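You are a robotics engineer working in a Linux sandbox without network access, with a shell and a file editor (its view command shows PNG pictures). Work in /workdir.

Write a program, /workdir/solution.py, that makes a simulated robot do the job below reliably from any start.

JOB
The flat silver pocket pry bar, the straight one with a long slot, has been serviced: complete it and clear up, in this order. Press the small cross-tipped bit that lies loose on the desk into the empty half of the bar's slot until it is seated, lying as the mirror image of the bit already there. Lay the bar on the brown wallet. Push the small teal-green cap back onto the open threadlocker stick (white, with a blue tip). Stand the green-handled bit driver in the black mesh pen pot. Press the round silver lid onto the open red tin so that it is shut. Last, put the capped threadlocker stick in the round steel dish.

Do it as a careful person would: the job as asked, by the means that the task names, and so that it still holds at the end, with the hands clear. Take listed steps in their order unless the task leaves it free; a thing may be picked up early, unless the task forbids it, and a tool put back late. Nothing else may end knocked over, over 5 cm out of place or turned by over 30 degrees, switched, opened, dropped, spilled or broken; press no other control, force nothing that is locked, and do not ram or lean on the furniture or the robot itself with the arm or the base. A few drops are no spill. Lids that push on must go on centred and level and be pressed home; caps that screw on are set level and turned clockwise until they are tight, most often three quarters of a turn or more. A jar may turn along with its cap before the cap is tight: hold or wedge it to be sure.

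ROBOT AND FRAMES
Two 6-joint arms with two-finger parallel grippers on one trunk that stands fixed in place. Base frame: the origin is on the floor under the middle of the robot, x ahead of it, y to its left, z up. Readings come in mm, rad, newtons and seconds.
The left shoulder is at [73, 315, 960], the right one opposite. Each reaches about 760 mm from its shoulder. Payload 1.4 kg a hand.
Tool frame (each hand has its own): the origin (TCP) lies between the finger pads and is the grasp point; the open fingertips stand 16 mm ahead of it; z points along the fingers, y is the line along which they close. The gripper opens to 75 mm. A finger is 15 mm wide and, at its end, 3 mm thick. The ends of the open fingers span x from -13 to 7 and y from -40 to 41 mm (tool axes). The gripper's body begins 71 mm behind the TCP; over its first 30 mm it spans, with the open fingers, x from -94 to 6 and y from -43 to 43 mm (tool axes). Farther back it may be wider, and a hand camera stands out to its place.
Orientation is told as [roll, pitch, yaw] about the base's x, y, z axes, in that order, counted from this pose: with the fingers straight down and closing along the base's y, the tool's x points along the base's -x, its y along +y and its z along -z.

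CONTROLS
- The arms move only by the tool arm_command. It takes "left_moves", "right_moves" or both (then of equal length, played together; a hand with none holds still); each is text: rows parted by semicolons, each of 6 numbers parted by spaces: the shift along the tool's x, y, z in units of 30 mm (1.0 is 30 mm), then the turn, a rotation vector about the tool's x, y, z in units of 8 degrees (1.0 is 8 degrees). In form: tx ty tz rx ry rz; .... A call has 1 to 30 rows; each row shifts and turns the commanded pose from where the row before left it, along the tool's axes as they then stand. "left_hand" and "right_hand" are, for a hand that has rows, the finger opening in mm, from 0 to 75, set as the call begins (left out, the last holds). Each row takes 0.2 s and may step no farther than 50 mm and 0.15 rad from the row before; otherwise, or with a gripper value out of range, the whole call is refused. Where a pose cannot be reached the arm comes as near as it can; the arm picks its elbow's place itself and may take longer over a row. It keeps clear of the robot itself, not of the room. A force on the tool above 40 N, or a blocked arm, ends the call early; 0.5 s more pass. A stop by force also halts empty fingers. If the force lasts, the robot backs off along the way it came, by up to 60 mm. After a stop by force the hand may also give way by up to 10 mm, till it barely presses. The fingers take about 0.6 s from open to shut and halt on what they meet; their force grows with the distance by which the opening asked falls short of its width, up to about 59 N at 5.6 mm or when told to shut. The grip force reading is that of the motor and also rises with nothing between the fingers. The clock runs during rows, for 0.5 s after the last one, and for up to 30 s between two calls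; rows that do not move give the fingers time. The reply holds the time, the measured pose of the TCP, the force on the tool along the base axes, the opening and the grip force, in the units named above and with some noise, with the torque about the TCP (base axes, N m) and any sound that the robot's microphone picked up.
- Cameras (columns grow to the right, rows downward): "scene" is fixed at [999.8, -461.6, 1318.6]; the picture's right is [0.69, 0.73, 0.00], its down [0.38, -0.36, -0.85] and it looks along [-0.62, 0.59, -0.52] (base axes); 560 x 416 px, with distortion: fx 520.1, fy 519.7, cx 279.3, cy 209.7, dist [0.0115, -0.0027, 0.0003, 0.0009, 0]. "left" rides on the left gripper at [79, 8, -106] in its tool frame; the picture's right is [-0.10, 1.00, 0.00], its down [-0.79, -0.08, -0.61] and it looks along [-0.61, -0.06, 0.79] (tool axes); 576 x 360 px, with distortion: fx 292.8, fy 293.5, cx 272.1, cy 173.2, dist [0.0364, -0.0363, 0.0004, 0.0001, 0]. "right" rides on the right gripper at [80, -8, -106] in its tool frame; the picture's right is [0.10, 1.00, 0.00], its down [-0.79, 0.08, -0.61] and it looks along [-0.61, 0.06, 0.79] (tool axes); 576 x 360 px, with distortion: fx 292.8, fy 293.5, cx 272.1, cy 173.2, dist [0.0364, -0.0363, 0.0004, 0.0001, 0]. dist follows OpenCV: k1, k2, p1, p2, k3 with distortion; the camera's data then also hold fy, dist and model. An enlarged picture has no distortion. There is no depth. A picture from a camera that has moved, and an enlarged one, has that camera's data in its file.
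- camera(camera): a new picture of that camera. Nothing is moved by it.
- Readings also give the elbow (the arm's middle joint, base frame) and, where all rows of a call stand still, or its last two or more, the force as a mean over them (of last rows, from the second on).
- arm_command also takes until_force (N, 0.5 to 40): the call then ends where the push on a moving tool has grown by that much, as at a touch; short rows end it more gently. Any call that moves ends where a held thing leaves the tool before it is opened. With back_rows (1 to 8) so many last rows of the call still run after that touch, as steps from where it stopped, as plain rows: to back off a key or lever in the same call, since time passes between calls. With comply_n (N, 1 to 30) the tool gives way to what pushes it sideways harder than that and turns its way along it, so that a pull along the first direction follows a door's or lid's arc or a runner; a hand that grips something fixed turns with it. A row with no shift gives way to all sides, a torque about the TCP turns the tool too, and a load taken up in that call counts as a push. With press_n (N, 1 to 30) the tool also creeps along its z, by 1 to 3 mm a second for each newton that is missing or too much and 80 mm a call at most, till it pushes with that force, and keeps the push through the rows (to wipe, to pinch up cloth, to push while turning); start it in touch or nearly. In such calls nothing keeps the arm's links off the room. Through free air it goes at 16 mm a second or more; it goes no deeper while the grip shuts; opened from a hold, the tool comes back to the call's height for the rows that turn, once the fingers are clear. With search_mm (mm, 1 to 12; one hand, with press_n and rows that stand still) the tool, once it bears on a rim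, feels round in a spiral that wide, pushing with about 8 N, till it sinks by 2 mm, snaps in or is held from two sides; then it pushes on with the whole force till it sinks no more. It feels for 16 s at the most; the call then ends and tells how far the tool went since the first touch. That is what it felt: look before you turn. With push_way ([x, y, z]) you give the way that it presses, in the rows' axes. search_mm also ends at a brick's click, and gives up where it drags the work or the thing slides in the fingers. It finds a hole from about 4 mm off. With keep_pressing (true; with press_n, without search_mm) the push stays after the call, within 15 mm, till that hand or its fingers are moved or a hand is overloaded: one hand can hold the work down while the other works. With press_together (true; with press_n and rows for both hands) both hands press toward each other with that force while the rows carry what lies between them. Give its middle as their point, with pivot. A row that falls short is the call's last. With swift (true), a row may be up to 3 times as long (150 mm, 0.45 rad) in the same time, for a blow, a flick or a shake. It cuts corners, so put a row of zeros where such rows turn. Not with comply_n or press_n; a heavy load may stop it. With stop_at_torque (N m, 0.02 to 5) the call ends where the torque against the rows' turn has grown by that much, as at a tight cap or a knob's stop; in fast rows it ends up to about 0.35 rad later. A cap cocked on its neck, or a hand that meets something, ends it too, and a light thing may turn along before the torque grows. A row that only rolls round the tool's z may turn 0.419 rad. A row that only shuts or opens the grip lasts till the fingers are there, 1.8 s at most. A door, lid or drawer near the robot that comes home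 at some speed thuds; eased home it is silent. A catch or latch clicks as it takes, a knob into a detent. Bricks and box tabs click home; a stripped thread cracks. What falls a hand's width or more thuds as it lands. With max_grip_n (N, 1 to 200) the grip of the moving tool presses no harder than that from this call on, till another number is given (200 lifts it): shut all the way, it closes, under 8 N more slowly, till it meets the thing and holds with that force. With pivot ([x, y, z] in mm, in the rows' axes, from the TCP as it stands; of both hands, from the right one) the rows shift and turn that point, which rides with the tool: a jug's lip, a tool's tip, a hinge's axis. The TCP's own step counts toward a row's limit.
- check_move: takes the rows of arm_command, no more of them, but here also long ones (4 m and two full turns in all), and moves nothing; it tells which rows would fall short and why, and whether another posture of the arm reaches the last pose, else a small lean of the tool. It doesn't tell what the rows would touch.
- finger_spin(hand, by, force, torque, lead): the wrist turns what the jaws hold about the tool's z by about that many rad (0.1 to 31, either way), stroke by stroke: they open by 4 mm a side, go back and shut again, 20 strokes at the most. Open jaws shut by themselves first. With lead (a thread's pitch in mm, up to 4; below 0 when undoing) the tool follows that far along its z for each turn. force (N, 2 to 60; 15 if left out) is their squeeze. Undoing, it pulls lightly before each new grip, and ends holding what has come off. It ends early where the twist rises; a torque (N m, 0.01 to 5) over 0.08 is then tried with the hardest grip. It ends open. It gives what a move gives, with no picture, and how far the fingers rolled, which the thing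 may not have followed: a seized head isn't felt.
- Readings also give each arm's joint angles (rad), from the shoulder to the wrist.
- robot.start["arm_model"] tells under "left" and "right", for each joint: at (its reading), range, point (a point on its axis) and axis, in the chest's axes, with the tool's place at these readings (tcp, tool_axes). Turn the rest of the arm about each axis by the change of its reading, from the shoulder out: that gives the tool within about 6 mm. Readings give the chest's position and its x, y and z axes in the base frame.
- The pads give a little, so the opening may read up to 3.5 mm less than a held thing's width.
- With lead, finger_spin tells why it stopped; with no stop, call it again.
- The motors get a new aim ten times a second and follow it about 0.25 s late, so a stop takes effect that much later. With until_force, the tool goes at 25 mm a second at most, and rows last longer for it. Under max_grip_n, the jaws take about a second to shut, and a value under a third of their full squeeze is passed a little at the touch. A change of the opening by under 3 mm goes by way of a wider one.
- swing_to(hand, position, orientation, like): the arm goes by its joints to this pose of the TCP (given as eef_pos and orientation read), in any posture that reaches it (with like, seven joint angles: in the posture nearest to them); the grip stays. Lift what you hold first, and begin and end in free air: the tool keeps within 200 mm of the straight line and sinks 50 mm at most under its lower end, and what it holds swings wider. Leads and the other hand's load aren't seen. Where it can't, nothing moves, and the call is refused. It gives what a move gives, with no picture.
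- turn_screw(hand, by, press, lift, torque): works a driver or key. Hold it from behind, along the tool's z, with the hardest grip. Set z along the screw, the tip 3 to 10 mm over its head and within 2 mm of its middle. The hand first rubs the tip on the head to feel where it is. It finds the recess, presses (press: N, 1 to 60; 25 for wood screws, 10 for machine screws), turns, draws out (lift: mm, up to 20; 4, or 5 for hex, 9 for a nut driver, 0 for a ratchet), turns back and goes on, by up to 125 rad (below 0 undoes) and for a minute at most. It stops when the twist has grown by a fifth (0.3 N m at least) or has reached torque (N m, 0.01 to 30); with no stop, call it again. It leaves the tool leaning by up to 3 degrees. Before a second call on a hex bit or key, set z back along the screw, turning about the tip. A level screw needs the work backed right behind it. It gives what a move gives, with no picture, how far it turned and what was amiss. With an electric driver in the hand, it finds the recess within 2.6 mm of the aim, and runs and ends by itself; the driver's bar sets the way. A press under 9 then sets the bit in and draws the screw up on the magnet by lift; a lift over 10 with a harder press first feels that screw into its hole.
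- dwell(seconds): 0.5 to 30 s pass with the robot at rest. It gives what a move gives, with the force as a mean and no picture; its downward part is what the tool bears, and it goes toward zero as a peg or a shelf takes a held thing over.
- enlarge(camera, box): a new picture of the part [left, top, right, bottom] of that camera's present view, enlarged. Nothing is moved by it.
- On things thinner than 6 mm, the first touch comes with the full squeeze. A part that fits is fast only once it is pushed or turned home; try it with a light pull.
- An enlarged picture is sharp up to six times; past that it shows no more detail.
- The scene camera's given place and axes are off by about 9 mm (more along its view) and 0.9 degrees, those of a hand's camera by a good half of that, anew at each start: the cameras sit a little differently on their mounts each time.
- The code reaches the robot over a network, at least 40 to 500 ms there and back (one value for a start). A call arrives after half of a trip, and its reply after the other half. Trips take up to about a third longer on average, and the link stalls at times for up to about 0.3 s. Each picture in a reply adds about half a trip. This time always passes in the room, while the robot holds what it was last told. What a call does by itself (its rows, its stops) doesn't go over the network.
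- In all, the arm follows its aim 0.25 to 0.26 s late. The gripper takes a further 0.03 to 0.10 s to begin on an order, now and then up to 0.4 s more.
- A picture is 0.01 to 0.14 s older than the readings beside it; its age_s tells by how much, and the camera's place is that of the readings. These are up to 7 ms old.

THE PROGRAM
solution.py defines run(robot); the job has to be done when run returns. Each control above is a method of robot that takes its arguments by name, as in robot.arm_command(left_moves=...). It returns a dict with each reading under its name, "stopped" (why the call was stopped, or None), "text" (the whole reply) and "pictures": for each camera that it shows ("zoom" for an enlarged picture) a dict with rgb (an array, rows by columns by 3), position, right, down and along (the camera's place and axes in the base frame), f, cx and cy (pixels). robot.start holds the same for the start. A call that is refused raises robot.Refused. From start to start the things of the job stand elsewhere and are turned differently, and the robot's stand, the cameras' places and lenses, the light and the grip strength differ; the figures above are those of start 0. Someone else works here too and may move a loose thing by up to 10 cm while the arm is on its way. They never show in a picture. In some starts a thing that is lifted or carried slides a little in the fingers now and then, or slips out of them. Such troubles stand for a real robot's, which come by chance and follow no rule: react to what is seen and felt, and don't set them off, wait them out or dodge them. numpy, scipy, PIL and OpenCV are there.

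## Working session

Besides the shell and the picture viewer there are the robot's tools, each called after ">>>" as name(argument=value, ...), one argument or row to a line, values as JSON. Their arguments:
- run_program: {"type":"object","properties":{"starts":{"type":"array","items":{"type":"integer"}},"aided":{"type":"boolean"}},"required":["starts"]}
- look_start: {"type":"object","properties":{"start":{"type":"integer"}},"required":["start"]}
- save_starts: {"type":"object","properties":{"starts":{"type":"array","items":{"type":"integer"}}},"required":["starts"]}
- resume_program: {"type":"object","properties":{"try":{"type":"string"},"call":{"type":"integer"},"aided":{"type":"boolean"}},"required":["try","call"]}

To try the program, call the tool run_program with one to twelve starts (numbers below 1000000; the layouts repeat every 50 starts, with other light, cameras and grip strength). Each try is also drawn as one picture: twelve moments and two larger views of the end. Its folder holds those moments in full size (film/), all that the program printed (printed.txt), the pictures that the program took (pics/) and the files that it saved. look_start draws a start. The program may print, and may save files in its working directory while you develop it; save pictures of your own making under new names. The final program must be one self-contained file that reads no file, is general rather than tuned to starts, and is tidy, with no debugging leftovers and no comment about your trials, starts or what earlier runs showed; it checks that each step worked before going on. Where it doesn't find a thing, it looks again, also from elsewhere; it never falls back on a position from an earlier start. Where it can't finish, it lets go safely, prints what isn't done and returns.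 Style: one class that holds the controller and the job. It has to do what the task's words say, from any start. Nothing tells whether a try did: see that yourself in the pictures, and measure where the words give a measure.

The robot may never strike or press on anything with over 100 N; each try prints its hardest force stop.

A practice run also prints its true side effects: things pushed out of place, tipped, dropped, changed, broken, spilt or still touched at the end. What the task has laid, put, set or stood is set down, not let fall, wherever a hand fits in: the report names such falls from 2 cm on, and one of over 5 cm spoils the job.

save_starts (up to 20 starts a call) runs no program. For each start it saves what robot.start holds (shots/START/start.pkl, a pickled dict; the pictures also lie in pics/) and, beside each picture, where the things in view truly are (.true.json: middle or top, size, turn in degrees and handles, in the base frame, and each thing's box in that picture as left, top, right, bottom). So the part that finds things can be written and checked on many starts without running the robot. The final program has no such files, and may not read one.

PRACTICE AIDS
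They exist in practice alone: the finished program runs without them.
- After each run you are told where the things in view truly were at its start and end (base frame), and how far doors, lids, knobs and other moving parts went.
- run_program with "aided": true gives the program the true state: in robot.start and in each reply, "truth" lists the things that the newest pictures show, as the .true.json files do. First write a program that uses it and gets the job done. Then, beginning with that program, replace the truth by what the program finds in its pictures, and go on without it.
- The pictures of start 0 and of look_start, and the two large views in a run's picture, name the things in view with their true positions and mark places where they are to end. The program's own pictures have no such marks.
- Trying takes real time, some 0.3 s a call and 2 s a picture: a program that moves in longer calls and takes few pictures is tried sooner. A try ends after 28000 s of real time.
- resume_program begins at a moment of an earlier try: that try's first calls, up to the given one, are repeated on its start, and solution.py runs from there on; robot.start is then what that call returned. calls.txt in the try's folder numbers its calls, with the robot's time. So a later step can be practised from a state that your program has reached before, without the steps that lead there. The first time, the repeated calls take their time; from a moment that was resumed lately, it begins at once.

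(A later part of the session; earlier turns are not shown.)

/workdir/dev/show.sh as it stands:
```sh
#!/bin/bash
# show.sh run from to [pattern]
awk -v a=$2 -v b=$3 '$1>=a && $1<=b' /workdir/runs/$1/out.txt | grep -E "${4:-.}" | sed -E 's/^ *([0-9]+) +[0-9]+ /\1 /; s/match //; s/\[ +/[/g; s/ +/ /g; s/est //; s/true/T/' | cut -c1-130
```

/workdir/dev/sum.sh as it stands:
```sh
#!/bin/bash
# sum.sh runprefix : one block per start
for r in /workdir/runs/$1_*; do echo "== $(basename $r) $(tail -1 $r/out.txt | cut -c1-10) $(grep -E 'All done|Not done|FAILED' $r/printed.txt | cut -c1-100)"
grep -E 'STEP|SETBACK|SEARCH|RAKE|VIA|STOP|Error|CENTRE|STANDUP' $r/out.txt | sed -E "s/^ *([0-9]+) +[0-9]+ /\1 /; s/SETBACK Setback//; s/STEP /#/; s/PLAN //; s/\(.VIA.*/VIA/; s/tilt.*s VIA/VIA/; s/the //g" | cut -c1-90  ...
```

>>> run_program(
  starts=[19,23,5,32,33,35,37,38,39,25],
  aided=true,
)

```text
start 19: the program ran to its end; ended at 205 s after 147 calls; force stops 0; side effects: bar cover tipped; pry bar is still touched; bar cover is still touched; picture: runs/037_start19/film.png
truly, at the start (base frame, mm): pocket pry bar middle [475.0, 263.0, 764.0], turned -47.0 degrees; wallet middle [564.0, 122.0, 769.0], turned -123.0 degrees; threadlocker stick middle [466.0, -158.0, 794.0], turned 11.0 degrees; magnetic bit handle middle [396.0, -59.0, 771.0], turned -106.0 degrees; pen pot middle [646.0, -206.0, 809.0], turned 135.0 degrees; lever-lid tin middle [284.0, 24.0, 789.0], turned -60.0 degrees; steel parts dish middle [732.0, 23.0, 781.0], turned 171.0 degrees; socket-end screw middle [434.0, 308.0, 767.0], turned -47.0 degrees; notch screw middle [451.0, 290.0, 767.0], turned -47.0 degrees; pry bar cover plate middle [467.0, 272.0, 768.0], turned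 -47.0 degrees; flat bit middle [468.0, 271.0, 766.0], turned -47.0 degrees; tip-end screw middle [508.0, 227.0, 767.0], turned -47.0 degrees; cross bit middle [404.0, 136.0, 763.0], turned -45.0 degrees; tin lid middle [346.0, 106.0, 764.0], turned -45.0 degrees; threadlocker cap middle [567.0, -140.0, 772.0], turned -45.0 degrees; vernier calliper middle [70.0, 497.0, 763.0], turned -45.0 degrees
truly, at the end (base frame, mm): pocket pry bar middle [780.0, 282.0, 925.0], turned -83.0 degrees; wallet middle [564.0, 122.0, 769.0], turned -123.0 degrees; threadlocker stick middle [466.0, -158.0, 794.0], turned 11.0 degrees; magnetic bit handle middle [396.0, -59.0, 771.0], turned -106.0 degrees; pen pot middle [646.0, -206.0, 809.0], turned 135.0 degrees; lever-lid tin middle [283.0, 23.0, 789.0], turned -59.0 degrees; steel parts dish middle [732.0, 23.0, 781.0], turned 171.0 degrees; flat bit middle [777.0, 292.0, 928.0], turned -83.0 degrees; pry bar cover plate middle [775.0, 294.0, 927.0], turned -83.0 degrees; notch screw middle [773.0, 316.0, 937.0], turned -83.0 degrees; tip-end screw middle [782.0, 237.0, 906.0], turned -83.0 degrees; wristwatch middle [813.0, 403.0, 765.0], turned -48.0 degrees; two millimetre hex bit middle [905.0, 153.0, 783.0], turned 45.0 degrees; size eight star bit middle [887.0, 134.0, 783.0], turned 45.0 degrees; torch middle [870.0, 474.0, 782.0], turned -41.0 degrees; two and a half millimetre hex bit middle [922.0, 136.0, 783.0], turned 45.0 degrees
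truly, parts that move: calliper slide slides from 0 (shut) to 100 (open) mm: -0 at the start, -0 to -0 on the way, -0 at the end
FAILED Setback('the left arm was stopped: stopped in row 6 (left hand): the arm was blocked (forearm on something outside); the commanded pose is now the mea

start 23: the program ran to its end; ended at 283 s after 153 calls; force stops 0; side effects: bar cover tipped; pry bar is still touched; bar cover is still touched; picture: runs/037_start23/film.png
truly, at the start (base frame, mm): pocket pry bar middle [458.0, 387.0, 764.0], turned -47.0 degrees; wallet middle [465.0, 220.0, 769.0], turned -141.0 degrees; threadlocker stick middle [460.0, 49.0, 794.0], turned -153.0 degrees; magnetic bit handle middle [533.0, -103.0, 771.0], turned -135.0 degrees; pen pot middle [607.0, -154.0, 809.0], turned -107.0 degrees; lever-lid tin middle [356.0, 93.0, 789.0], turned -30.0 degrees; steel parts dish middle [668.0, 105.0, 781.0], turned 55.0 degrees; vernier calliper middle [53.0, 621.0, 763.0], turned -45.0 degrees; pry bar cover plate middle [450.0, 396.0, 768.0], turned -47.0 degrees; flat bit middle [451.0, 396.0, 766.0], turned -47.0 degrees; calliper slide middle [28.0, 663.0, 764.0], slid to -0.0 (shut 0.0, open 100.0); polishing cloth middle [318.0, 857.0, 761.0]; bunch of keys middle [594.0, 580.0, 763.0], turned -15.0 degrees; threadlocker cap middle [550.0, -16.0, 772.0], turned -45.0 degrees; cross bit middle [387.0, 260.0, 763.0], turned -45.0 degrees; kitchen scale middle [37.0, 893.0, 769.0], turned -43.0 degrees
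truly, at the end (base frame, mm): pocket pry bar middle [742.0, 454.0, 974.0], turned -73.0 degrees; wallet middle [465.0, 220.0, 769.0], turned -141.0 degrees; threadlocker stick middle [460.0, 49.0, 794.0], turned -153.0 degrees; magnetic bit handle middle [533.0, -103.0, 771.0], turned -135.0 degrees; pen pot middle [607.0, -154.0, 809.0], turned -107.0 degrees; lever-lid tin middle [355.0, 93.0, 789.0], turned -30.0 degrees; steel parts dish middle [668.0, 105.0, 781.0], turned 55.0 degrees; flat bit middle [738.0, 463.0, 977.0], turned -73.0 degrees; pry bar cover plate middle [735.0, 464.0, 975.0], turned -73.0 degrees; notch screw middle [729.0, 486.0, 985.0], turned -73.0 degrees; tip-end screw middle [753.0, 410.0, 955.0], turned -73.0 degrees; bunch of keys middle [594.0, 580.0, 763.0], turned -15.0 degrees; two millimetre hex bit middle [799.0, 188.0, 783.0], turned 45.0 degrees; size eight star bit middle [781.0, 170.0, 783.0], turned 45.0 degrees; two and a half millimetre hex bit middle [816.0, 171.0, 783.0], turned 45.0 degrees; size ten star bit middle [798.0, 153.0, 783.0], turned 45.0 degrees
truly, parts that move: calliper slide slides from 0 (shut) to 100 (open) mm: -0 at the start, -0 to -0 on the way, -0 at the end
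FAILED Setback('the left arm was stopped: stopped in row 8 (left hand): the arm was blocked (forearm on something outside); the commanded pose is now the mea

start 5: the program ran to its end; ended at 238 s after 154 calls; force stops 0; side effects: bar cover tipped; pry bar is still touched; bar cover is still touched; picture: runs/037_start5/film.png
truly, at the start (base frame, mm): pocket pry bar middle [412.0, 341.0, 764.0], turned -47.0 degrees; wallet middle [491.0, 156.0, 769.0], turned 43.0 degrees; threadlocker stick middle [431.0, -137.0, 794.0], turned -91.0 degrees; magnetic bit handle middle [370.0, -69.0, 771.0], turned 139.0 degrees; pen pot middle [606.0, -231.0, 809.0], turned -53.0 degrees; lever-lid tin middle [309.0, 84.0, 789.0], turned 139.0 degrees; steel parts dish middle [591.0, 24.0, 781.0], turned 42.0 degrees; tip-end screw middle [445.0, 305.0, 767.0], turned -47.0 degrees; pry bar cover plate middle [403.0, 350.0, 768.0], turned -47.0 degrees; flat bit middle [404.0, 349.0, 766.0], turned -47.0 degrees; notch screw middle [387.0, 368.0, 767.0], turned -47.0 degrees; socket-end screw middle [370.0, 386.0, 767.0], turned -47.0 degrees; cross bit middle [341.0, 214.0, 763.0], turned -45.0 degrees; tin lid middle [276.0, 177.0, 764.0], turned -45.0 degrees; threadlocker cap middle [503.0, -62.0, 772.0], turned -45.0 degrees; wristwatch middle [743.0, 474.0, 765.0], turned -48.0 degrees
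truly, at the end (base frame, mm): pocket pry bar middle [766.0, 397.0, 957.0], turned -81.0 degrees; wallet middle [491.0, 156.0, 769.0], turned 43.0 degrees; threadlocker stick middle [431.0, -137.0, 794.0], turned -91.0 degrees; magnetic bit handle middle [370.0, -69.0, 771.0], turned 139.0 degrees; pen pot middle [606.0, -231.0, 809.0], turned -53.0 degrees; lever-lid tin middle [309.0, 85.0, 789.0], turned 138.0 degrees; steel parts dish middle [591.0, 24.0, 781.0], turned 42.0 degrees; flat bit middle [763.0, 408.0, 959.0], turned -81.0 degrees; pry bar cover plate middle [760.0, 409.0, 958.0], turned -81.0 degrees; notch screw middle [757.0, 431.0, 968.0], turned -81.0 degrees; tip-end screw middle [770.0, 352.0, 938.0], turned -81.0 degrees; socket-end screw middle [754.0, 454.0, 976.0], turned -81.0 degrees; bit stand middle [859.0, 180.0, 769.0], turned -45.0 degrees; tumbler middle [1089.0, 170.0, 806.0], turned -45.0 degrees
truly, parts that move: calliper slide slides from 0 (shut) to 100 (open) mm: -0 at the start, -0 to -0 on the way, -0 at the end
FAILED Setback('the left arm was stopped: stopped in row 7 (left hand): the arm was blocked; the commanded pose is now the measured one')

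start 32: the program ran to its end; ended at 1423 s after 670 calls; force stops 0; side effects: none; picture: runs/037_start32/film.png
truly, at the start (base frame, mm): pocket pry bar middle [506.0, 293.0, 764.0], turned -47.0 degrees; wallet middle [583.0, 175.0, 769.0], turned -136.0 degrees; threadlocker stick middle [396.0, -31.0, 794.0], turned 149.0 degrees; magnetic bit handle middle [446.0, -137.0, 771.0], turned 105.0 degrees; pen pot middle [629.0, -304.0, 809.0], turned -56.0 degrees; lever-lid tin middle [505.0, 4.0, 789.0], turned 46.0 degrees; steel parts dish middle [731.0, -51.0, 781.0], turned 114.0 degrees; socket-end screw middle [464.0, 338.0, 767.0], turned -47.0 degrees; notch screw middle [481.0, 321.0, 767.0], turned -47.0 degrees; pry bar cover plate middle [497.0, 302.0, 768.0], turned -47.0 degrees; flat bit middle [498.0, 301.0, 766.0], turned -47.0 degrees; tip-end screw middle [539.0, 258.0, 767.0], turned -47.0 degrees; cross bit middle [434.0, 165.0, 763.0], turned -45.0 degrees; tin lid middle [346.0, 106.0, 764.0], turned -45.0 degrees; threadlocker cap middle [597.0, -110.0, 772.0], turned -45.0 degrees; vernier calliper middle [99.0, 526.0, 763.0], turned -45.0 degrees
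truly, at the end (base frame, mm): pocket pry bar middle [499.0, 329.0, 768.0], turned -96.0 degrees; wallet middle [583.0, 175.0, 769.0], turned -136.0 degrees; threadlocker stick middle [396.0, -31.0, 794.0], turned 149.0 degrees; magnetic bit handle middle [446.0, -137.0, 771.0], turned 105.0 degrees; pen pot middle [629.0, -304.0, 809.0], turned -56.0 degrees; lever-lid tin middle [505.0, 4.0, 789.0], turned 46.0 degrees; steel parts dish middle [731.0, -51.0, 781.0], turned 114.0 degrees; pry bar cover plate middle [500.0, 341.0, 763.0], turned -96.0 degrees; flat bit middle [500.0, 340.0, 766.0], turned -96.0 degrees; vernier calliper middle [99.0, 526.0, 763.0], turned -45.0 degrees; cross bit middle [511.0, 281.0, 763.0], turned -63.0 degrees; calliper slide middle [74.0, 568.0, 764.0], slid to -0.0 (shut 0.0, open 100.0); polishing cloth middle [424.0, 821.0, 761.0]; tin lid middle [346.0, 106.0, 764.0], turned -45.0 degrees; kitchen scale middle [84.0, 798.0, 769.0], turned -43.0 degrees
truly, parts that move: calliper slide slides from 0 (shut) to 100 (open) mm: -0 at the start, -0 to -0 on the way, -0 at the end; kitchen scale tare button slides from 0 (shut) to 2 (open) mm: -0 at the start, -0 to -0 on the way, -0 at the end
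the bit did not snap home
the bit was not caught
the bit is not where it was
the bit is nowhere to be seen
the bit is nowhere to be seen
the bit is nowhere to be seen
the bit is nowhere to be seen
the bit is nowhere to be seen
Not done: press the bit into the bar; lay the bar on the wallet; cap the stick; stand the driver in the pot; shut the tin; put the stick in the dish

start 33: the program ran to its end; ended at 392 s after 279 calls; force stops 0; side effects: none; picture: runs/037_start33/film.png
truly, at the start (base frame, mm): pocket pry bar middle [428.0, 357.0, 764.0], turned -47.0 degrees; wallet middle [450.0, 186.0, 769.0], turned -176.0 degrees; threadlocker stick middle [462.0, -34.0, 794.0], turned 4.0 degrees; magnetic bit handle middle [429.0, -128.0, 771.0], turned -72.0 degrees; pen pot middle [677.0, -106.0, 809.0], turned 157.0 degrees; lever-lid tin middle [362.0, -16.0, 789.0], turned 155.0 degrees; steel parts dish middle [599.0, 74.0, 781.0], turned 54.0 degrees; tip-end screw middle [461.0, 321.0, 767.0], turned -47.0 degrees; pry bar cover plate middle [420.0, 366.0, 768.0], turned -47.0 degrees; flat bit middle [420.0, 365.0, 766.0], turned -47.0 degrees; notch screw middle [404.0, 384.0, 767.0], turned -47.0 degrees; cross bit middle [357.0, 230.0, 763.0], turned -45.0 degrees; socket-end screw middle [386.0, 402.0, 767.0], turned -47.0 degrees; tin lid middle [276.0, 177.0, 764.0], turned -45.0 degrees; threadlocker cap middle [520.0, -46.0, 772.0], turned -45.0 degrees; wristwatch middle [743.0, 474.0, 765.0], turned -48.0 degrees
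truly, at the end (base frame, mm): pocket pry bar middle [448.0, 186.0, 782.0], turned 3.0 degrees; wallet middle [450.0, 186.0, 769.0], turned -177.0 degrees; threadlocker stick middle [602.0, 74.0, 808.0], turned 16.0 degrees; magnetic bit handle middle [685.0, -108.0, 823.0], turned -174.0 degrees; pen pot middle [676.0, -110.0, 809.0], turned 161.0 degrees; lever-lid tin middle [364.0, -12.0, 789.0], turned 157.0 degrees; steel parts dish middle [599.0, 74.0, 781.0], turned 54.0 degrees; pry bar cover plate middle [436.0, 186.0, 786.0], turned 3.0 degrees; bunch of keys middle [629.0, 615.0, 763.0], turned -15.0 degrees; flat bit middle [437.0, 186.0, 784.0], turned 3.0 degrees; cross bit middle [469.0, 188.0, 783.0], turned 3.0 degrees; vernier calliper middle [22.0, 591.0, 763.0], turned -45.0 degrees; coin middle [686.0, 693.0, 761.0], turned -45.0 degrees; coin middle [707.0, 658.0, 761.0], turned -45.0 degrees; wristwatch middle [743.0, 474.0, 765.0], turned -48.0 degrees; polishing cloth middle [353.0, 892.0, 761.0]
All done.

start 35: the program ran to its end; ended at 386 s after 280 calls; force stops 0; side effects: none; picture: runs/037_start35/film.png
truly, at the start (base frame, mm): pocket pry bar middle [469.0, 257.0, 764.0], turned -47.0 degrees; wallet middle [563.0, 106.0, 769.0], turned 26.0 degrees; threadlocker stick middle [488.0, -151.0, 794.0], turned 155.0 degrees; magnetic bit handle middle [453.0, -182.0, 771.0], turned -45.0 degrees; pen pot middle [611.0, -228.0, 809.0], turned 85.0 degrees; lever-lid tin middle [501.0, -22.0, 789.0], turned 139.0 degrees; steel parts dish middle [700.0, -11.0, 781.0], turned -41.0 degrees; socket-end screw middle [427.0, 302.0, 767.0], turned -47.0 degrees; notch screw middle [445.0, 284.0, 767.0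], turned -47.0 degrees; pry bar cover plate middle [461.0, 265.0, 768.0], turned -47.0 degrees; flat bit middle [461.0, 265.0, 766.0], turned -47.0 degrees; tip-end screw middle [502.0, 221.0, 767.0], turned -47.0 degrees; cross bit middle [397.0, 129.0, 763.0], turned -45.0 degrees; tin lid middle [346.0, 106.0, 764.0], turned -45.0 degrees; threadlocker cap middle [560.0, -147.0, 772.0], turned -45.0 degrees; wristwatch middle [813.0, 403.0, 765.0], turned -48.0 degrees
truly, at the end (base frame, mm): pocket pry bar middle [562.0, 105.0, 782.0], turned 10.0 degrees; wallet middle [563.0, 106.0, 769.0], turned 26.0 degrees; threadlocker stick middle [674.0, 13.0, 808.0], turned -178.0 degrees; magnetic bit handle middle [614.0, -229.0, 825.0], turned -111.0 degrees; pen pot middle [611.0, -228.0, 809.0], turned 85.0 degrees; lever-lid tin middle [502.0, -21.0, 789.0], turned 139.0 degrees; steel parts dish middle [700.0, -11.0, 781.0], turned -41.0 degrees; vernier calliper middle [63.0, 490.0, 763.0], turned -45.0 degrees; calliper slide middle [38.0, 532.0, 764.0], slid to -0.0 (shut 0.0, open 100.0); bunch of keys middle [700.0, 544.0, 763.0], turned -15.0 degrees; kitchen scale middle [47.0, 762.0, 769.0], turned -43.0 degrees
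truly, parts that move: calliper slide slides from 0 (shut) to 100 (open) mm: -0 at the start, -0 to -0 on the way, -0 at the end
All done.

start 37: the program ran to its end; ended at 838 s after 432 calls; force stops 0; side effects: none; picture: runs/037_start37/film.png
truly, at the start (base frame, mm): pocket pry bar middle [554.0, 412.0, 764.0], turned -47.0 degrees; wallet middle [573.0, 248.0, 769.0], turned -31.0 degrees; threadlocker stick middle [571.0, -33.0, 794.0], turned 23.0 degrees; magnetic bit handle middle [448.0, 8.0, 771.0], turned -15.0 degrees; pen pot middle [717.0, -144.0, 809.0], turned 80.0 degrees; lever-lid tin middle [515.0, 83.0, 789.0], turned -50.0 degrees; steel parts dish middle [692.0, 102.0, 781.0], turned 132.0 degrees; vernier calliper middle [147.0, 645.0, 763.0], turned -45.0 degrees; calliper slide middle [123.0, 687.0, 764.0], slid to -0.0 (shut 0.0, open 100.0); pry bar cover plate middle [545.0, 421.0, 768.0], turned -47.0 degrees; polishing cloth middle [388.0, 857.0, 761.0]; cross bit middle [482.0, 284.0, 763.0], turned -45.0 degrees; bunch of keys middle [665.0, 580.0, 763.0], turned -15.0 degrees; kitchen scale middle [132.0, 917.0, 769.0], turned -43.0 degrees; threadlocker cap middle [645.0, 8.0, 772.0], turned -45.0 degrees; tin lid middle [311.0, 141.0, 764.0], turned -45.0 degrees
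truly, at the end (base frame, mm): pocket pry bar middle [631.0, 241.0, 782.0], turned 28.0 degrees; wallet middle [630.0, 242.0, 769.0], turned -31.0 degrees; threadlocker stick middle [675.0, 102.0, 808.0], turned 18.0 degrees; magnetic bit handle middle [706.0, -145.0, 823.0], turned 22.0 degrees; pen pot middle [716.0, -145.0, 809.0], turned 81.0 degrees; lever-lid tin middle [516.0, 83.0, 789.0], turned -50.0 degrees; steel parts dish middle [692.0, 102.0, 781.0], turned 132.0 degrees; vernier calliper middle [147.0, 645.0, 763.0], turned -45.0 degrees; calliper slide middle [123.0, 687.0, 764.0], slid to -0.0 (shut 0.0, open 100.0); bunch of keys middle [665.0, 580.0, 763.0], turned -15.0 degrees; socket-end screw middle [577.0, 212.0, 785.0], turned 28.0 degrees; notch screw middle [599.0, 224.0, 785.0], turned 28.0 degrees; polishing cloth middle [388.0, 857.0, 761.0]; pry bar cover plate middle [620.0, 235.0, 786.0], turned 28.0 degrees; flat bit middle [621.0, 236.0, 784.0], turned 28.0 degrees; cross bit middle [651.0, 252.0, 785.0], turned 28.0 degrees
truly, parts that move: calliper slide slides from 0 (shut) to 100 (open) mm: -0 at the start, -0 to -0 on the way, -0 at the end
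the wallet is not where it was
the bar cannot be taken further as it is held
the cap is not where it was
the cap is not where it was
the cap is not where it was
the cap is not where it was
the cap is not where it was
All done.

start 38: the program ran to its end; ended at 465 s after 350 calls; force stops 0; side effects: none; picture: runs/037_start38/film.png
truly, at the start (base frame, mm): pocket pry bar middle [552.0, 339.0, 764.0], turned -47.0 degrees; wallet middle [657.0, 220.0, 769.0], turned -61.0 degrees; threadlocker stick middle [628.0, -107.0, 794.0], turned -74.0 degrees; magnetic bit handle middle [490.0, -124.0, 771.0], turned 59.0 degrees; pen pot middle [700.0, -194.0, 809.0], turned -23.0 degrees; lever-lid tin middle [455.0, 22.0, 789.0], turned -126.0 degrees; steel parts dish middle [692.0, 35.0, 781.0], turned 44.0 degrees; vernier calliper middle [145.0, 572.0, 763.0], turned -45.0 degrees; calliper slide middle [120.0, 614.0, 764.0], slid to -0.0 (shut 0.0, open 100.0); polishing cloth middle [424.0, 821.0, 761.0]; pry bar cover plate middle [543.0, 348.0, 768.0], turned -47.0 degrees; flat bit middle [544.0, 347.0, 766.0], turned -47.0 degrees; threadlocker cap middle [643.0, -64.0, 772.0], turned -45.0 degrees; kitchen scale middle [130.0, 844.0, 769.0], turned -43.0 degrees; cross bit middle [480.0, 211.0, 763.0], turned -45.0 degrees; tin lid middle [346.0, 106.0, 764.0], turned -45.0 degrees
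truly, at the end (base frame, mm): pocket pry bar middle [659.0, 220.0, 782.0], turned -17.0 degrees; wallet middle [657.0, 220.0, 769.0], turned -62.0 degrees; threadlocker stick middle [671.0, 12.0, 808.0], turned -70.0 degrees; magnetic bit handle middle [710.0, -201.0, 824.0], turned 153.0 degrees; pen pot middle [701.0, -194.0, 809.0], turned -23.0 degrees; lever-lid tin middle [454.0, 22.0, 789.0], turned -126.0 degrees; steel parts dish middle [692.0, 35.0, 781.0], turned 44.0 degrees; vernier calliper middle [145.0, 572.0, 763.0], turned -45.0 degrees; calliper slide middle [120.0, 614.0, 764.0], slid to -0.0 (shut 0.0, open 100.0); polishing cloth middle [424.0, 821.0, 761.0]; pry bar cover plate middle [648.0, 223.0, 786.0], turned -17.0 degrees; flat bit middle [649.0, 223.0, 784.0], turned -17.0 degrees; kitchen scale middle [130.0, 844.0, 769.0], turned -43.0 degrees
truly, parts that move: calliper slide slides from 0 (shut) to 100 (open) mm: -0 at the start, -0 to -0 on the way, -0 at the end
All done.

start 39: the program ran to its end; ended at 497 s after 333 calls; force stops 0; side effects: none; picture: runs/037_start39/film.png
truly, at the start (base frame, mm): pocket pry bar middle [485.0, 351.0, 764.0], turned -47.0 degrees; wallet middle [531.0, 190.0, 769.0], turned -145.0 degrees; threadlocker stick middle [554.0, -108.0, 794.0], turned -137.0 degrees; magnetic bit handle middle [471.0, -168.0, 771.0], turned 106.0 degrees; pen pot middle [654.0, -172.0, 809.0], turned -173.0 degrees; lever-lid tin middle [453.0, 44.0, 789.0], turned 140.0 degrees; steel parts dish middle [718.0, 32.0, 781.0], turned 85.0 degrees; cross bit middle [414.0, 223.0, 763.0], turned -45.0 degrees; pry bar cover plate middle [477.0, 360.0, 768.0], turned -47.0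 degrees; notch screw middle [461.0, 378.0, 767.0], turned -47.0 degrees; flat bit middle [478.0, 359.0, 766.0], turned -47.0 degrees; socket-end screw middle [443.0, 396.0, 767.0], turned -47.0 degrees; tip-end screw middle [518.0, 315.0, 767.0], turned -47.0 degrees; tin lid middle [346.0, 106.0, 764.0], turned -45.0 degrees; threadlocker cap middle [576.0, -53.0, 772.0], turned -45.0 degrees; bunch of keys middle [700.0, 544.0, 763.0], turned -15.0 degrees
truly, at the end (base frame, mm): pocket pry bar middle [580.0, 202.0, 782.0], turned -25.0 degrees; wallet middle [581.0, 200.0, 769.0], turned -145.0 degrees; threadlocker stick middle [680.0, 29.0, 808.0], turned -134.0 degrees; magnetic bit handle middle [654.0, -174.0, 825.0], turned -13.0 degrees; pen pot middle [654.0, -172.0, 809.0], turned -173.0 degrees; lever-lid tin middle [453.0, 43.0, 789.0], turned 140.0 degrees; steel parts dish middle [718.0, 32.0, 781.0], turned 85.0 degrees; vernier calliper middle [79.0, 584.0, 763.0], turned -45.0 degrees; calliper slide middle [54.0, 626.0, 764.0], slid to -0.0 (shut 0.0, open 100.0); socket-end screw middle [524.0, 228.0, 785.0], turned -25.0 degrees; polishing cloth middle [424.0, 821.0, 761.0]; notch screw middle [547.0, 218.0, 785.0], turned -25.0 degrees; pry bar cover plate middle [569.0, 207.0, 786.0], turned -25.0 degrees; bunch of keys middle [700.0, 544.0, 763.0], turned -15.0 degrees; flat bit middle [570.0, 206.0, 784.0], turned -25.0 degrees; cross bit middle [600.0, 192.0, 784.0], turned -25.0 degrees
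truly, parts that move: calliper slide slides from 0 (shut) to 100 (open) mm: -0 at the start, -0 to -0 on the way, -0 at the end
the wallet is not where it was
the bar cannot be taken further as it is held
All done.

start 25: the program ran to its end; ended at 468 s after 314 calls; force stops 0; side effects: none; picture: runs/037_start25/film.png
truly, at the start (base frame, mm): pocket pry bar middle [527.0, 385.0, 764.0], turned -47.0 degrees; wallet middle [541.0, 207.0, 769.0], turned 140.0 degrees; threadlocker stick middle [512.0, 11.0, 794.0], turned 135.0 degrees; magnetic bit handle middle [447.0, -73.0, 771.0], turned -123.0 degrees; pen pot middle [554.0, -121.0, 809.0], turned 9.0 degrees; lever-lid tin middle [386.0, 51.0, 789.0], turned 112.0 degrees; steel parts dish middle [735.0, 61.0, 781.0], turned 47.0 degrees; vernier calliper middle [121.0, 619.0, 763.0], turned -45.0 degrees; calliper slide middle [96.0, 661.0, 764.0], slid to -0.0 (shut 0.0, open 100.0); polishing cloth middle [353.0, 821.0, 761.0]; pry bar cover plate middle [519.0, 394.0, 768.0], turned -47.0 degrees; flat bit middle [519.0, 393.0, 766.0], turned -47.0 degrees; bunch of keys middle [629.0, 544.0, 763.0], turned -15.0 degrees; cross bit middle [456.0, 258.0, 763.0], turned -45.0 degrees; threadlocker cap middle [619.0, -18.0, 772.0], turned -45.0 degrees; kitchen scale middle [106.0, 891.0, 769.0], turned -43.0 degrees
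truly, at the end (base frame, mm): pocket pry bar middle [507.0, 169.0, 782.0], turned -103.0 degrees; wallet middle [509.0, 167.0, 769.0], turned 137.0 degrees; threadlocker stick middle [698.0, 62.0, 808.0], turned 172.0 degrees; magnetic bit handle middle [562.0, -119.0, 822.0], turned 173.0 degrees; pen pot middle [554.0, -119.0, 809.0], turned 9.0 degrees; lever-lid tin middle [385.0, 54.0, 789.0], turned 111.0 degrees; steel parts dish middle [735.0, 61.0, 781.0], turned 47.0 degrees; bunch of keys middle [629.0, 544.0, 763.0], turned -15.0 degrees; vernier calliper middle [121.0, 619.0, 763.0], turned -45.0 degrees; socket-end screw middle [520.0, 229.0, 785.0], turned -103.0 degrees; calliper slide middle [96.0, 661.0, 764.0], slid to -0.0 (shut 0.0, open 100.0); notch screw middle [516.0, 205.0, 785.0], turned -103.0 degrees; polishing cloth middle [353.0, 821.0, 761.0]; pry bar cover plate middle [509.0, 181.0, 786.0], turned -103.0 degrees; flat bit middle [509.0, 180.0, 784.0], turned -103.0 degrees; cross bit middle [502.0, 150.0, 783.0], turned -103.0 degrees
truly, parts that move: calliper slide slides from 0 (shut) to 100 (open) mm: -0 at the start, -0 to -0 on the way, -0 at the end
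the wallet is not where it was
All done.
```

```bash
cd /workdir; dev/sum.sh 037 | cut -c1-800; grep -h -E "GAPES|dropped|toppled" runs/037_*/out.txt | cut -c1-80
```

```text
== 037_start19  FAILED Setback('the left arm was stopped: stopped in row 6 (left hand): the arm was blocked (forearm
33 #step;72 CENTRE [ 5.7  7.7 54.6] [-4.9 -6.6] [290 31 819] -13 8 [284 24 789] -60 0;146 STOP clock: 204.1;
== 037_start23  FAILED Setback('the left arm was stopped: stopped in row 8 (left hand): the arm was blocked (forearm
33 #step;70 CENTRE [ 1.3 -7.2 54.3] [-2.2  8.8] [357 84 819] -57 10 [356 93 789] -30 0;152 STOP clock: 281.9;
== 037_start25 313   467  All done.
33 #seat_bit;102 #lay_bar;115 ('wallet is not where it was');117 SEARCH wallet ;136 #cap_stick;192 #stand_driver;228 #shut_tin;276 #put_stick;
== 037_start32 668  1417  Not done: press the bit into the bar; lay the bar on the wallet; cap the stick; stand the driver in 
33 #seat_bit;154 ('bit did not snap home');175 ('bit was not caught');177 RAKE bit [507 281 763] -40 0;180 ('bit is not where it was');182 SEARCH bit ;280 ('bit is nowhere to be seen');281 SEARCH bit ;375 ('bit is nowhere to be seen');376 SEARCH bit ;474 ('bit is nowhere to be seen');475 SEARCH bit ;573 ('bit is nowhere to be seen');574 SEARCH bit ;668 ('bit is nowhere to be seen');
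== 037_start33 278   391  All done.
33 #seat_bit;74 #lay_bar;99 #cap_stick;145 #stand_driver;188 #shut_tin;250 #put_stick;
== 037_start35 279   386  All done.
35 #seat_bit;75 #lay_bar;98 #cap_stick;143 #stand_driver;178 #shut_tin;245 #put_stick;
== 037_start37 431   837  All done.
33 #seat_bit;80 #lay_bar;97 ('wallet is not where it was');99 SEARCH wallet ;120 ('bar cannot be taken further as it is held');149 #cap_stick;155 ('cap is not where it was');157 SEARCH cap ;169 ('cap is not where it was');171 SEARCH cap ;178 RAKE cap [645 8 772] -45 0;183 ('cap is not where it was');185 SEARCH cap ;192 RAKE cap [645 8 772] -45 0;197 ('cap is not where it was');199 SEARCH cap ;206 RAKE cap [645 8 772] -45 0;215 ('cap is not where it was');217 SEARCH cap ;225 RAKE cap [645 8 772] -45 0;284 #stand_driver;322 #shut_tin;390 #put_stick;
== 037_start38 349   465  All done.
33 #seat_bit;102 #lay_bar;134 #cap_stick;215 #stand_driver;215 driver right VIA;269 #shut_tin;323 #put_stick;
== 037_start39 332   497  All done.
33 #seat_bit;94 #lay_bar;110 ('wallet is not where it was');112 SEARCH wallet ;130 ('bar cannot be taken further as it is held');158 #cap_stick;202 #stand_driver;237 #shut_tin;290 #put_stick;
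== 037_start5  FAILED Setback('the left arm was stopped: stopped in row 7 (left hand): the arm was blocked; the com
33 #step;76 CENTRE [-3.6 -0.8 54.5] [5.6 0.2] [305 83 818] -39 5 [309 84 789] 139 0;153 STOP clock: 236.7;
    d.say('FLIP',c.min(),T2[c.argmin()][:3,3]); d.slide(hand,raised(d.tool(hand)
    d.say('FLIP',c.min(),T2[c.argmin()][:3,3]); d.slide(hand,raised(d.tool(hand)
    d.say('FLIP',c.min(),T2[c.argmin()][:3,3]); d.slide(hand,raised(d.tool(hand)
```

```bash
cd /workdir; dev/show.sh 037_start32 33 182 | cut -c1-125 | sed -n '1,200p' | grep -v -E '^[0-9]+ settle' | head -120
```

```text
33 s f1758 pot sc0.74 q0.53 sh1.00 su2 [627.8 -301. 808.5] 2 0 T [629 -304 809] -56 0
33 found ['cap', 'stick', 'wallet', 'tin', 'lid', 'dish', 'pot', 'driver', 'bar', 'bit']
33 STEP seat_bit
33 PLAN bit left tilt 5 [-7. 0. 17.] 0.4s 
36 l f1412 bit sc0.75 q0.88 sh0.94 su1 [433.5 164.8 763.2] 135 0 T [434 165 763] -45 0
38 l f1427 bit sc0.69 q0.76 sh0.94 su1 [433.6 164.8 763.2] 135 0 T [434 165 763] -45 0
40 l f1444 bit sc0.67 q0.66 sh0.93 su1 [433.7 164.9 763.2] 135 0 T [434 165 763] -45 0
40 l f1444 bit sc0.67 q0.73 sh0.93 su0 [433.5 165.5 763.2] 135 0 T [434 165 763] -45 0
44 [-1.7 0.5 0.4] F [-0.9, 0.8, 0.3]
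45 [-1.4 0.4 -0.6] F [2.1, -1.2, 4.2]
46 [-1.5 0.5 -0.5] F [1.0, 0.2, 2.5]
46 descend True
48 l f1334 bit sc0.78 q0.83 sh0.93 su2 [433.8 164.9 763.2] 135 0 T [434 165 763] -45 0
49 TAKE bit width 6.2 [7.4 0.5 16.3]
51 l f1182 bit sc0.64 q0.76 sh0.67 su0 [431.8 164.7 775.5] 135 2 T [431 166 776] -45 2
53 l f1285 bit sc0.55 q0.72 sh0.67 su0 [518.3 275.1 795. ] 133 0 T [519 276 796] -47 2
53 l f1285 bit sc0.56 q0.72 sh0.67 su0 [518.2 275.1 795.1] 133 1 T [519 276 796] -47 2
54 l f620 bar sc0.88 q0.95 sh0.38 su2 [504.7 292.3 763.5] -47 0 T [506 293 764] -47 0
56 l f1384 bit sc0.57 q0.74 sh0.67 su0 [519.2 275.9 778. ] 133 0 T [519 278 778] -48 2
56 l f1384 bit sc0.58 q0.67 sh0.67 su0 [519.3 275.7 777.2] 133 0 T [519 278 778] -48 2
57 l f562 bar sc0.89 q0.99 sh0.36 su1 [504.8 292.3 763.5] -47 0 T [506 293 764] -47 0
59 l f1387 bit sc0.61 q0.71 sh0.67 su0 [518.5 276.2 774.5] 133 0 T [519 278 774] -48 2
59 l f1387 bit sc0.61 q0.76 sh0.68 su0 [518.4 276.3 774.4] 133 2 T [519 278 774] -48 2
60 l f549 bar sc0.88 q0.94 sh0.36 su0 [504.8 292.3 763.5] -47 0 T [506 293 764] -47 0
60 RELEASE bit [21.2 -0.2 11.8]
71 [-0.5 0.3 -0.2] F [2.5, -0.1, 0.8]
72 [-0.7 0.4 -3.5] F [4.4, 0.3, 1.1]
73 [-0.6 0.4 -3.8] F [2.9, -0.3, 3.3]
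73 descend True
74 [-0.6 0.4 0.9] F [-5.2, 0.8, 3.6]
75 [-1.5 0.2 -1.2] F [1.9, -0.5, 7.7]
76 [-1.8 0.2 -2.3] F [0.8, 0.3, 12.3]
77 [-2. 0.2 -2.9] F [-0.5, -0.8, 15.4]
78 [-2.2 0.2 -3.8] F [1.0, -0.8, 19.1]
79 [-3.1 0. -5.3] F [-0.9, 0.1, 21.3]
80 [-1.4 0.3 -0.6] F [8.1, -0.2, 2.7]
80 press None
83 l f642 bar sc0.82 q0.98 sh0.45 su1 [504.9 292.3 763.5] -47 0 T [506 293 764] -47 0
84 l f1031 bit sc0.58 q0.65 sh0.94 su3 [517.4 279.4 768.9] 133 5 T [519 279 764] -47 12
84 l f1031 bit sc0.60 q0.47 sh0.94 su1 [516. 279.9 769.8] 133 1 T [519 279 764] -47 12
89 [2.6 -0.1 1.5] F [1.4, -0.7, 0.7]
90 [3.1 -0.1 1.5] F [0.8, -0.4, 0.2]
90 descend True
94 [-4.4 0.9 -3.7] F [-3.6, -0.2, 1.8]
95 [-4.7 0.9 -5.4] F [-2.7, -0.1, 6.9]
96 [-5.1 0.7 -6.5] F [-2.3, 1.0, 11.5]
97 [-5.6 0.9 -7.4] F [-2.2, -0.8, 16.1]
98 [-5.9 0.8 -8.4] F [-3.0, 2.3, 20.3]
99 [-6.2 1. -9.1] F [-2.1, -0.1, 23.0]
100 [-5.7 1.5 -4.8] F [-10.1, 1.9, 1.2]
100 press None
103 l f595 bar sc0.73 q0.96 sh0.54 su8 [505.2 291.4 763.5] -47 0 T [505 293 764] -48 0
104 l f1160 bit sc0.61 q0.64 sh0.94 su2 [515.3 280.3 767.4] 133 5 T [516 281 764] -48 9
104 l f1160 bit sc0.57 q0.56 sh0.94 su1 [514.3 280.5 768.6] 136 4 T [516 281 764] -48 9
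110 [-0.8 0.1 -2.1] F [3.8, 0.2, 1.1]
111 [-0.9 0.2 -2.7] F [7.1, -0.1, 2.2]
111 descend True
119 [1.2 -0.2 1.5] F [4.7, 0.7, 4.6]
120 [0.9 -0.2 0.6] F [1.0, -0.7, 8.8]
121 [0.2 -0.1 -1.3] F [4.7, -1.2, 13.3]
122 [0.2 -0.1 -1.4] F [-0.2, -0.4, 16.6]
123 [-0.1 -0.2 -2.2] F [0.0, -0.2, 21.0]
124 [-0.9 -0.2 -3.5] F [-1.5, 0.7, 23.3]
125 [1.1 -0.1 1.3] F [10.0, -1.8, 2.7]
125 press None
128 l f652 bar sc0.78 q0.98 sh0.43 su1 [505.2 291.4 763.5] -47 0 T [505 293 764] -48 0
129 l f1078 bit sc0.66 q0.47 sh0.94 su0 [515.2 279.7 767.3] 131 5 T [516 280 764] -48 10
129 l f1078 bit sc0.62 q0.48 sh0.94 su0 [514.9 279.5 767.4] 133 5 T [516 280 764] -48 10
138 [-0.6 0.1 -0.7] F [0.0, 0.6, 0.3]
139 [-0.4 0.1 -2.1] F [3.6, 0.0, 1.6]
140 [-0.1 0.1 -3. ] F [3.9, -0.5, 2.1]
141 [-0.1 -0.1 -3. ] F [4.0, 0.0, 3.5]
141 descend True
147 [0.1 0.2 1.4] F [4.8, 0.5, 5.4]
148 [0. 0.3 0.8] F [1.3, -0.6, 8.4]
149 [-0.8 0.3 -0.2] F [1.1, 0.5, 12.5]
150 [-0.7 0.3 -0.8] F [1.9, 0.2, 16.4]
151 [-1.4 0.4 -1.4] F [2.1, 0.4, 20.1]
152 [-3. 0.5 -3.3] F [0.5, -0.2, 24.3]
153 [-0.9 1. 1.5] F [-3.8, 1.3, 2.7]
153 press None
154 SETBACK Setback('the bit did not snap home')
156 PLAN bit left tilt 5 [-7. 0. 17.] 4.0s 
159 l f1252 bit sc0.59 q0.77 sh0.94 su1 [514.3 280.5 765.8] 133 5 T [515 281 764] -48 9
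162 l f1371 bit sc0.52 q0.65 sh0.94 su0 [514.4 280.3 765.6] 133 5 T [515 281 764] -48 9
162 l f1371 bit sc0.49 q0.47 sh0.94 su0 [513.9 280.5 765.9] 131 5 T [515 281 764] -48 9
170 [0.4 -0.3 6.7] F [2.4, 0.2, 7.5]
171 [0.1 -0.3 6.4] F [-1.9, -1.0, 5.1]
171 descend True
173 l f1352 bit sc0.62 q0.60 sh0.94 su4 [514.7 280.1 764.8] 133 6 T [515 281 764] -47 9
173 l f1352 bit sc0.55 q0.79 sh0.94 su1 [514.2 281.4 765. ] 132 5 T [515 281 764] -47 9
175 SETBACK Setback('the bit was not caught')
177 RAKE bit [507 281 763] -40 0
180 l f1353 bit sc0.24 q0.37 sh1.00 su11 [501.2 281.2 764.9] 130 5 T [507 281 763] -40 0
180 l f1353 bit sc0.27 q0.26 sh0.96 su6 [501.9 281.1 764.9] 126 5 T [507 281 763] -40 0
180 SETBACK Setback('the bit is not where it was')
182 SEARCH bit 
```

```bash
cd /workdir; ls; ls dev dev/src; wc -l dev/src/*; cat solution.py
```

```text
dev
pics
runs
shots
solution.py
start0
view
dev:
__pycache__
a.txt
a1.py
a2.py
a3.py
a4.py
a5.py
b.txt
bias.py
blk.py
build.py
cal.pkl
col.pkl
creep.py
devjob.py
dr1.py
dr2.py
e1.py
e10.py
e2.py
e3.py
e4.py
e5.py
e6.py
e7.py
e8.py
e9.py
ed.py
fric.py
fric2.py
hyst.py
job.py
jogs.py
law.py
law2.py
law3.py
law4.py
law5.py
law6.py
lib.py
lt1.py
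lt2.py
lt3.py
merits.py
mont.py
moved.py
off.py
ovs.sh
phys.py
pic.py
plot.py
raw.py
refine.py
refine2.py
show.sh
shp.py
src
stub.py
sum.sh
t1.py
t10.py
t11.py
t2.py
t3.py
t4.py
t5.py
t6.py
t7.py
t8.py
t9.py
tile.py
tin1.py
tin2.py
tr.py
trl.py
trouble.py
truth.py
v1.py
v10.py
v11.py
v2.py
v3.py
v4.py
v5.py
v6.py
v7.py
v8.py
v9.py

dev/src:
10_head.py
20_shapes.py
30_model.py
40_see.py
45_find.py
50_move.py
60_look.py
70_handle.py
80_job.py
  211 dev/src/10_head.py
  165 dev/src/20_shapes.py
  259 dev/src/30_model.py
  186 dev/src/40_see.py
   66 dev/src/45_find.py
  220 dev/src/50_move.py
  215 dev/src/60_look.py
  394 dev/src/70_handle.py
  121 dev/src/80_job.py
 1837 total
import sys; sys.path.insert(0,'/workdir/dev')
from trouble import *
```

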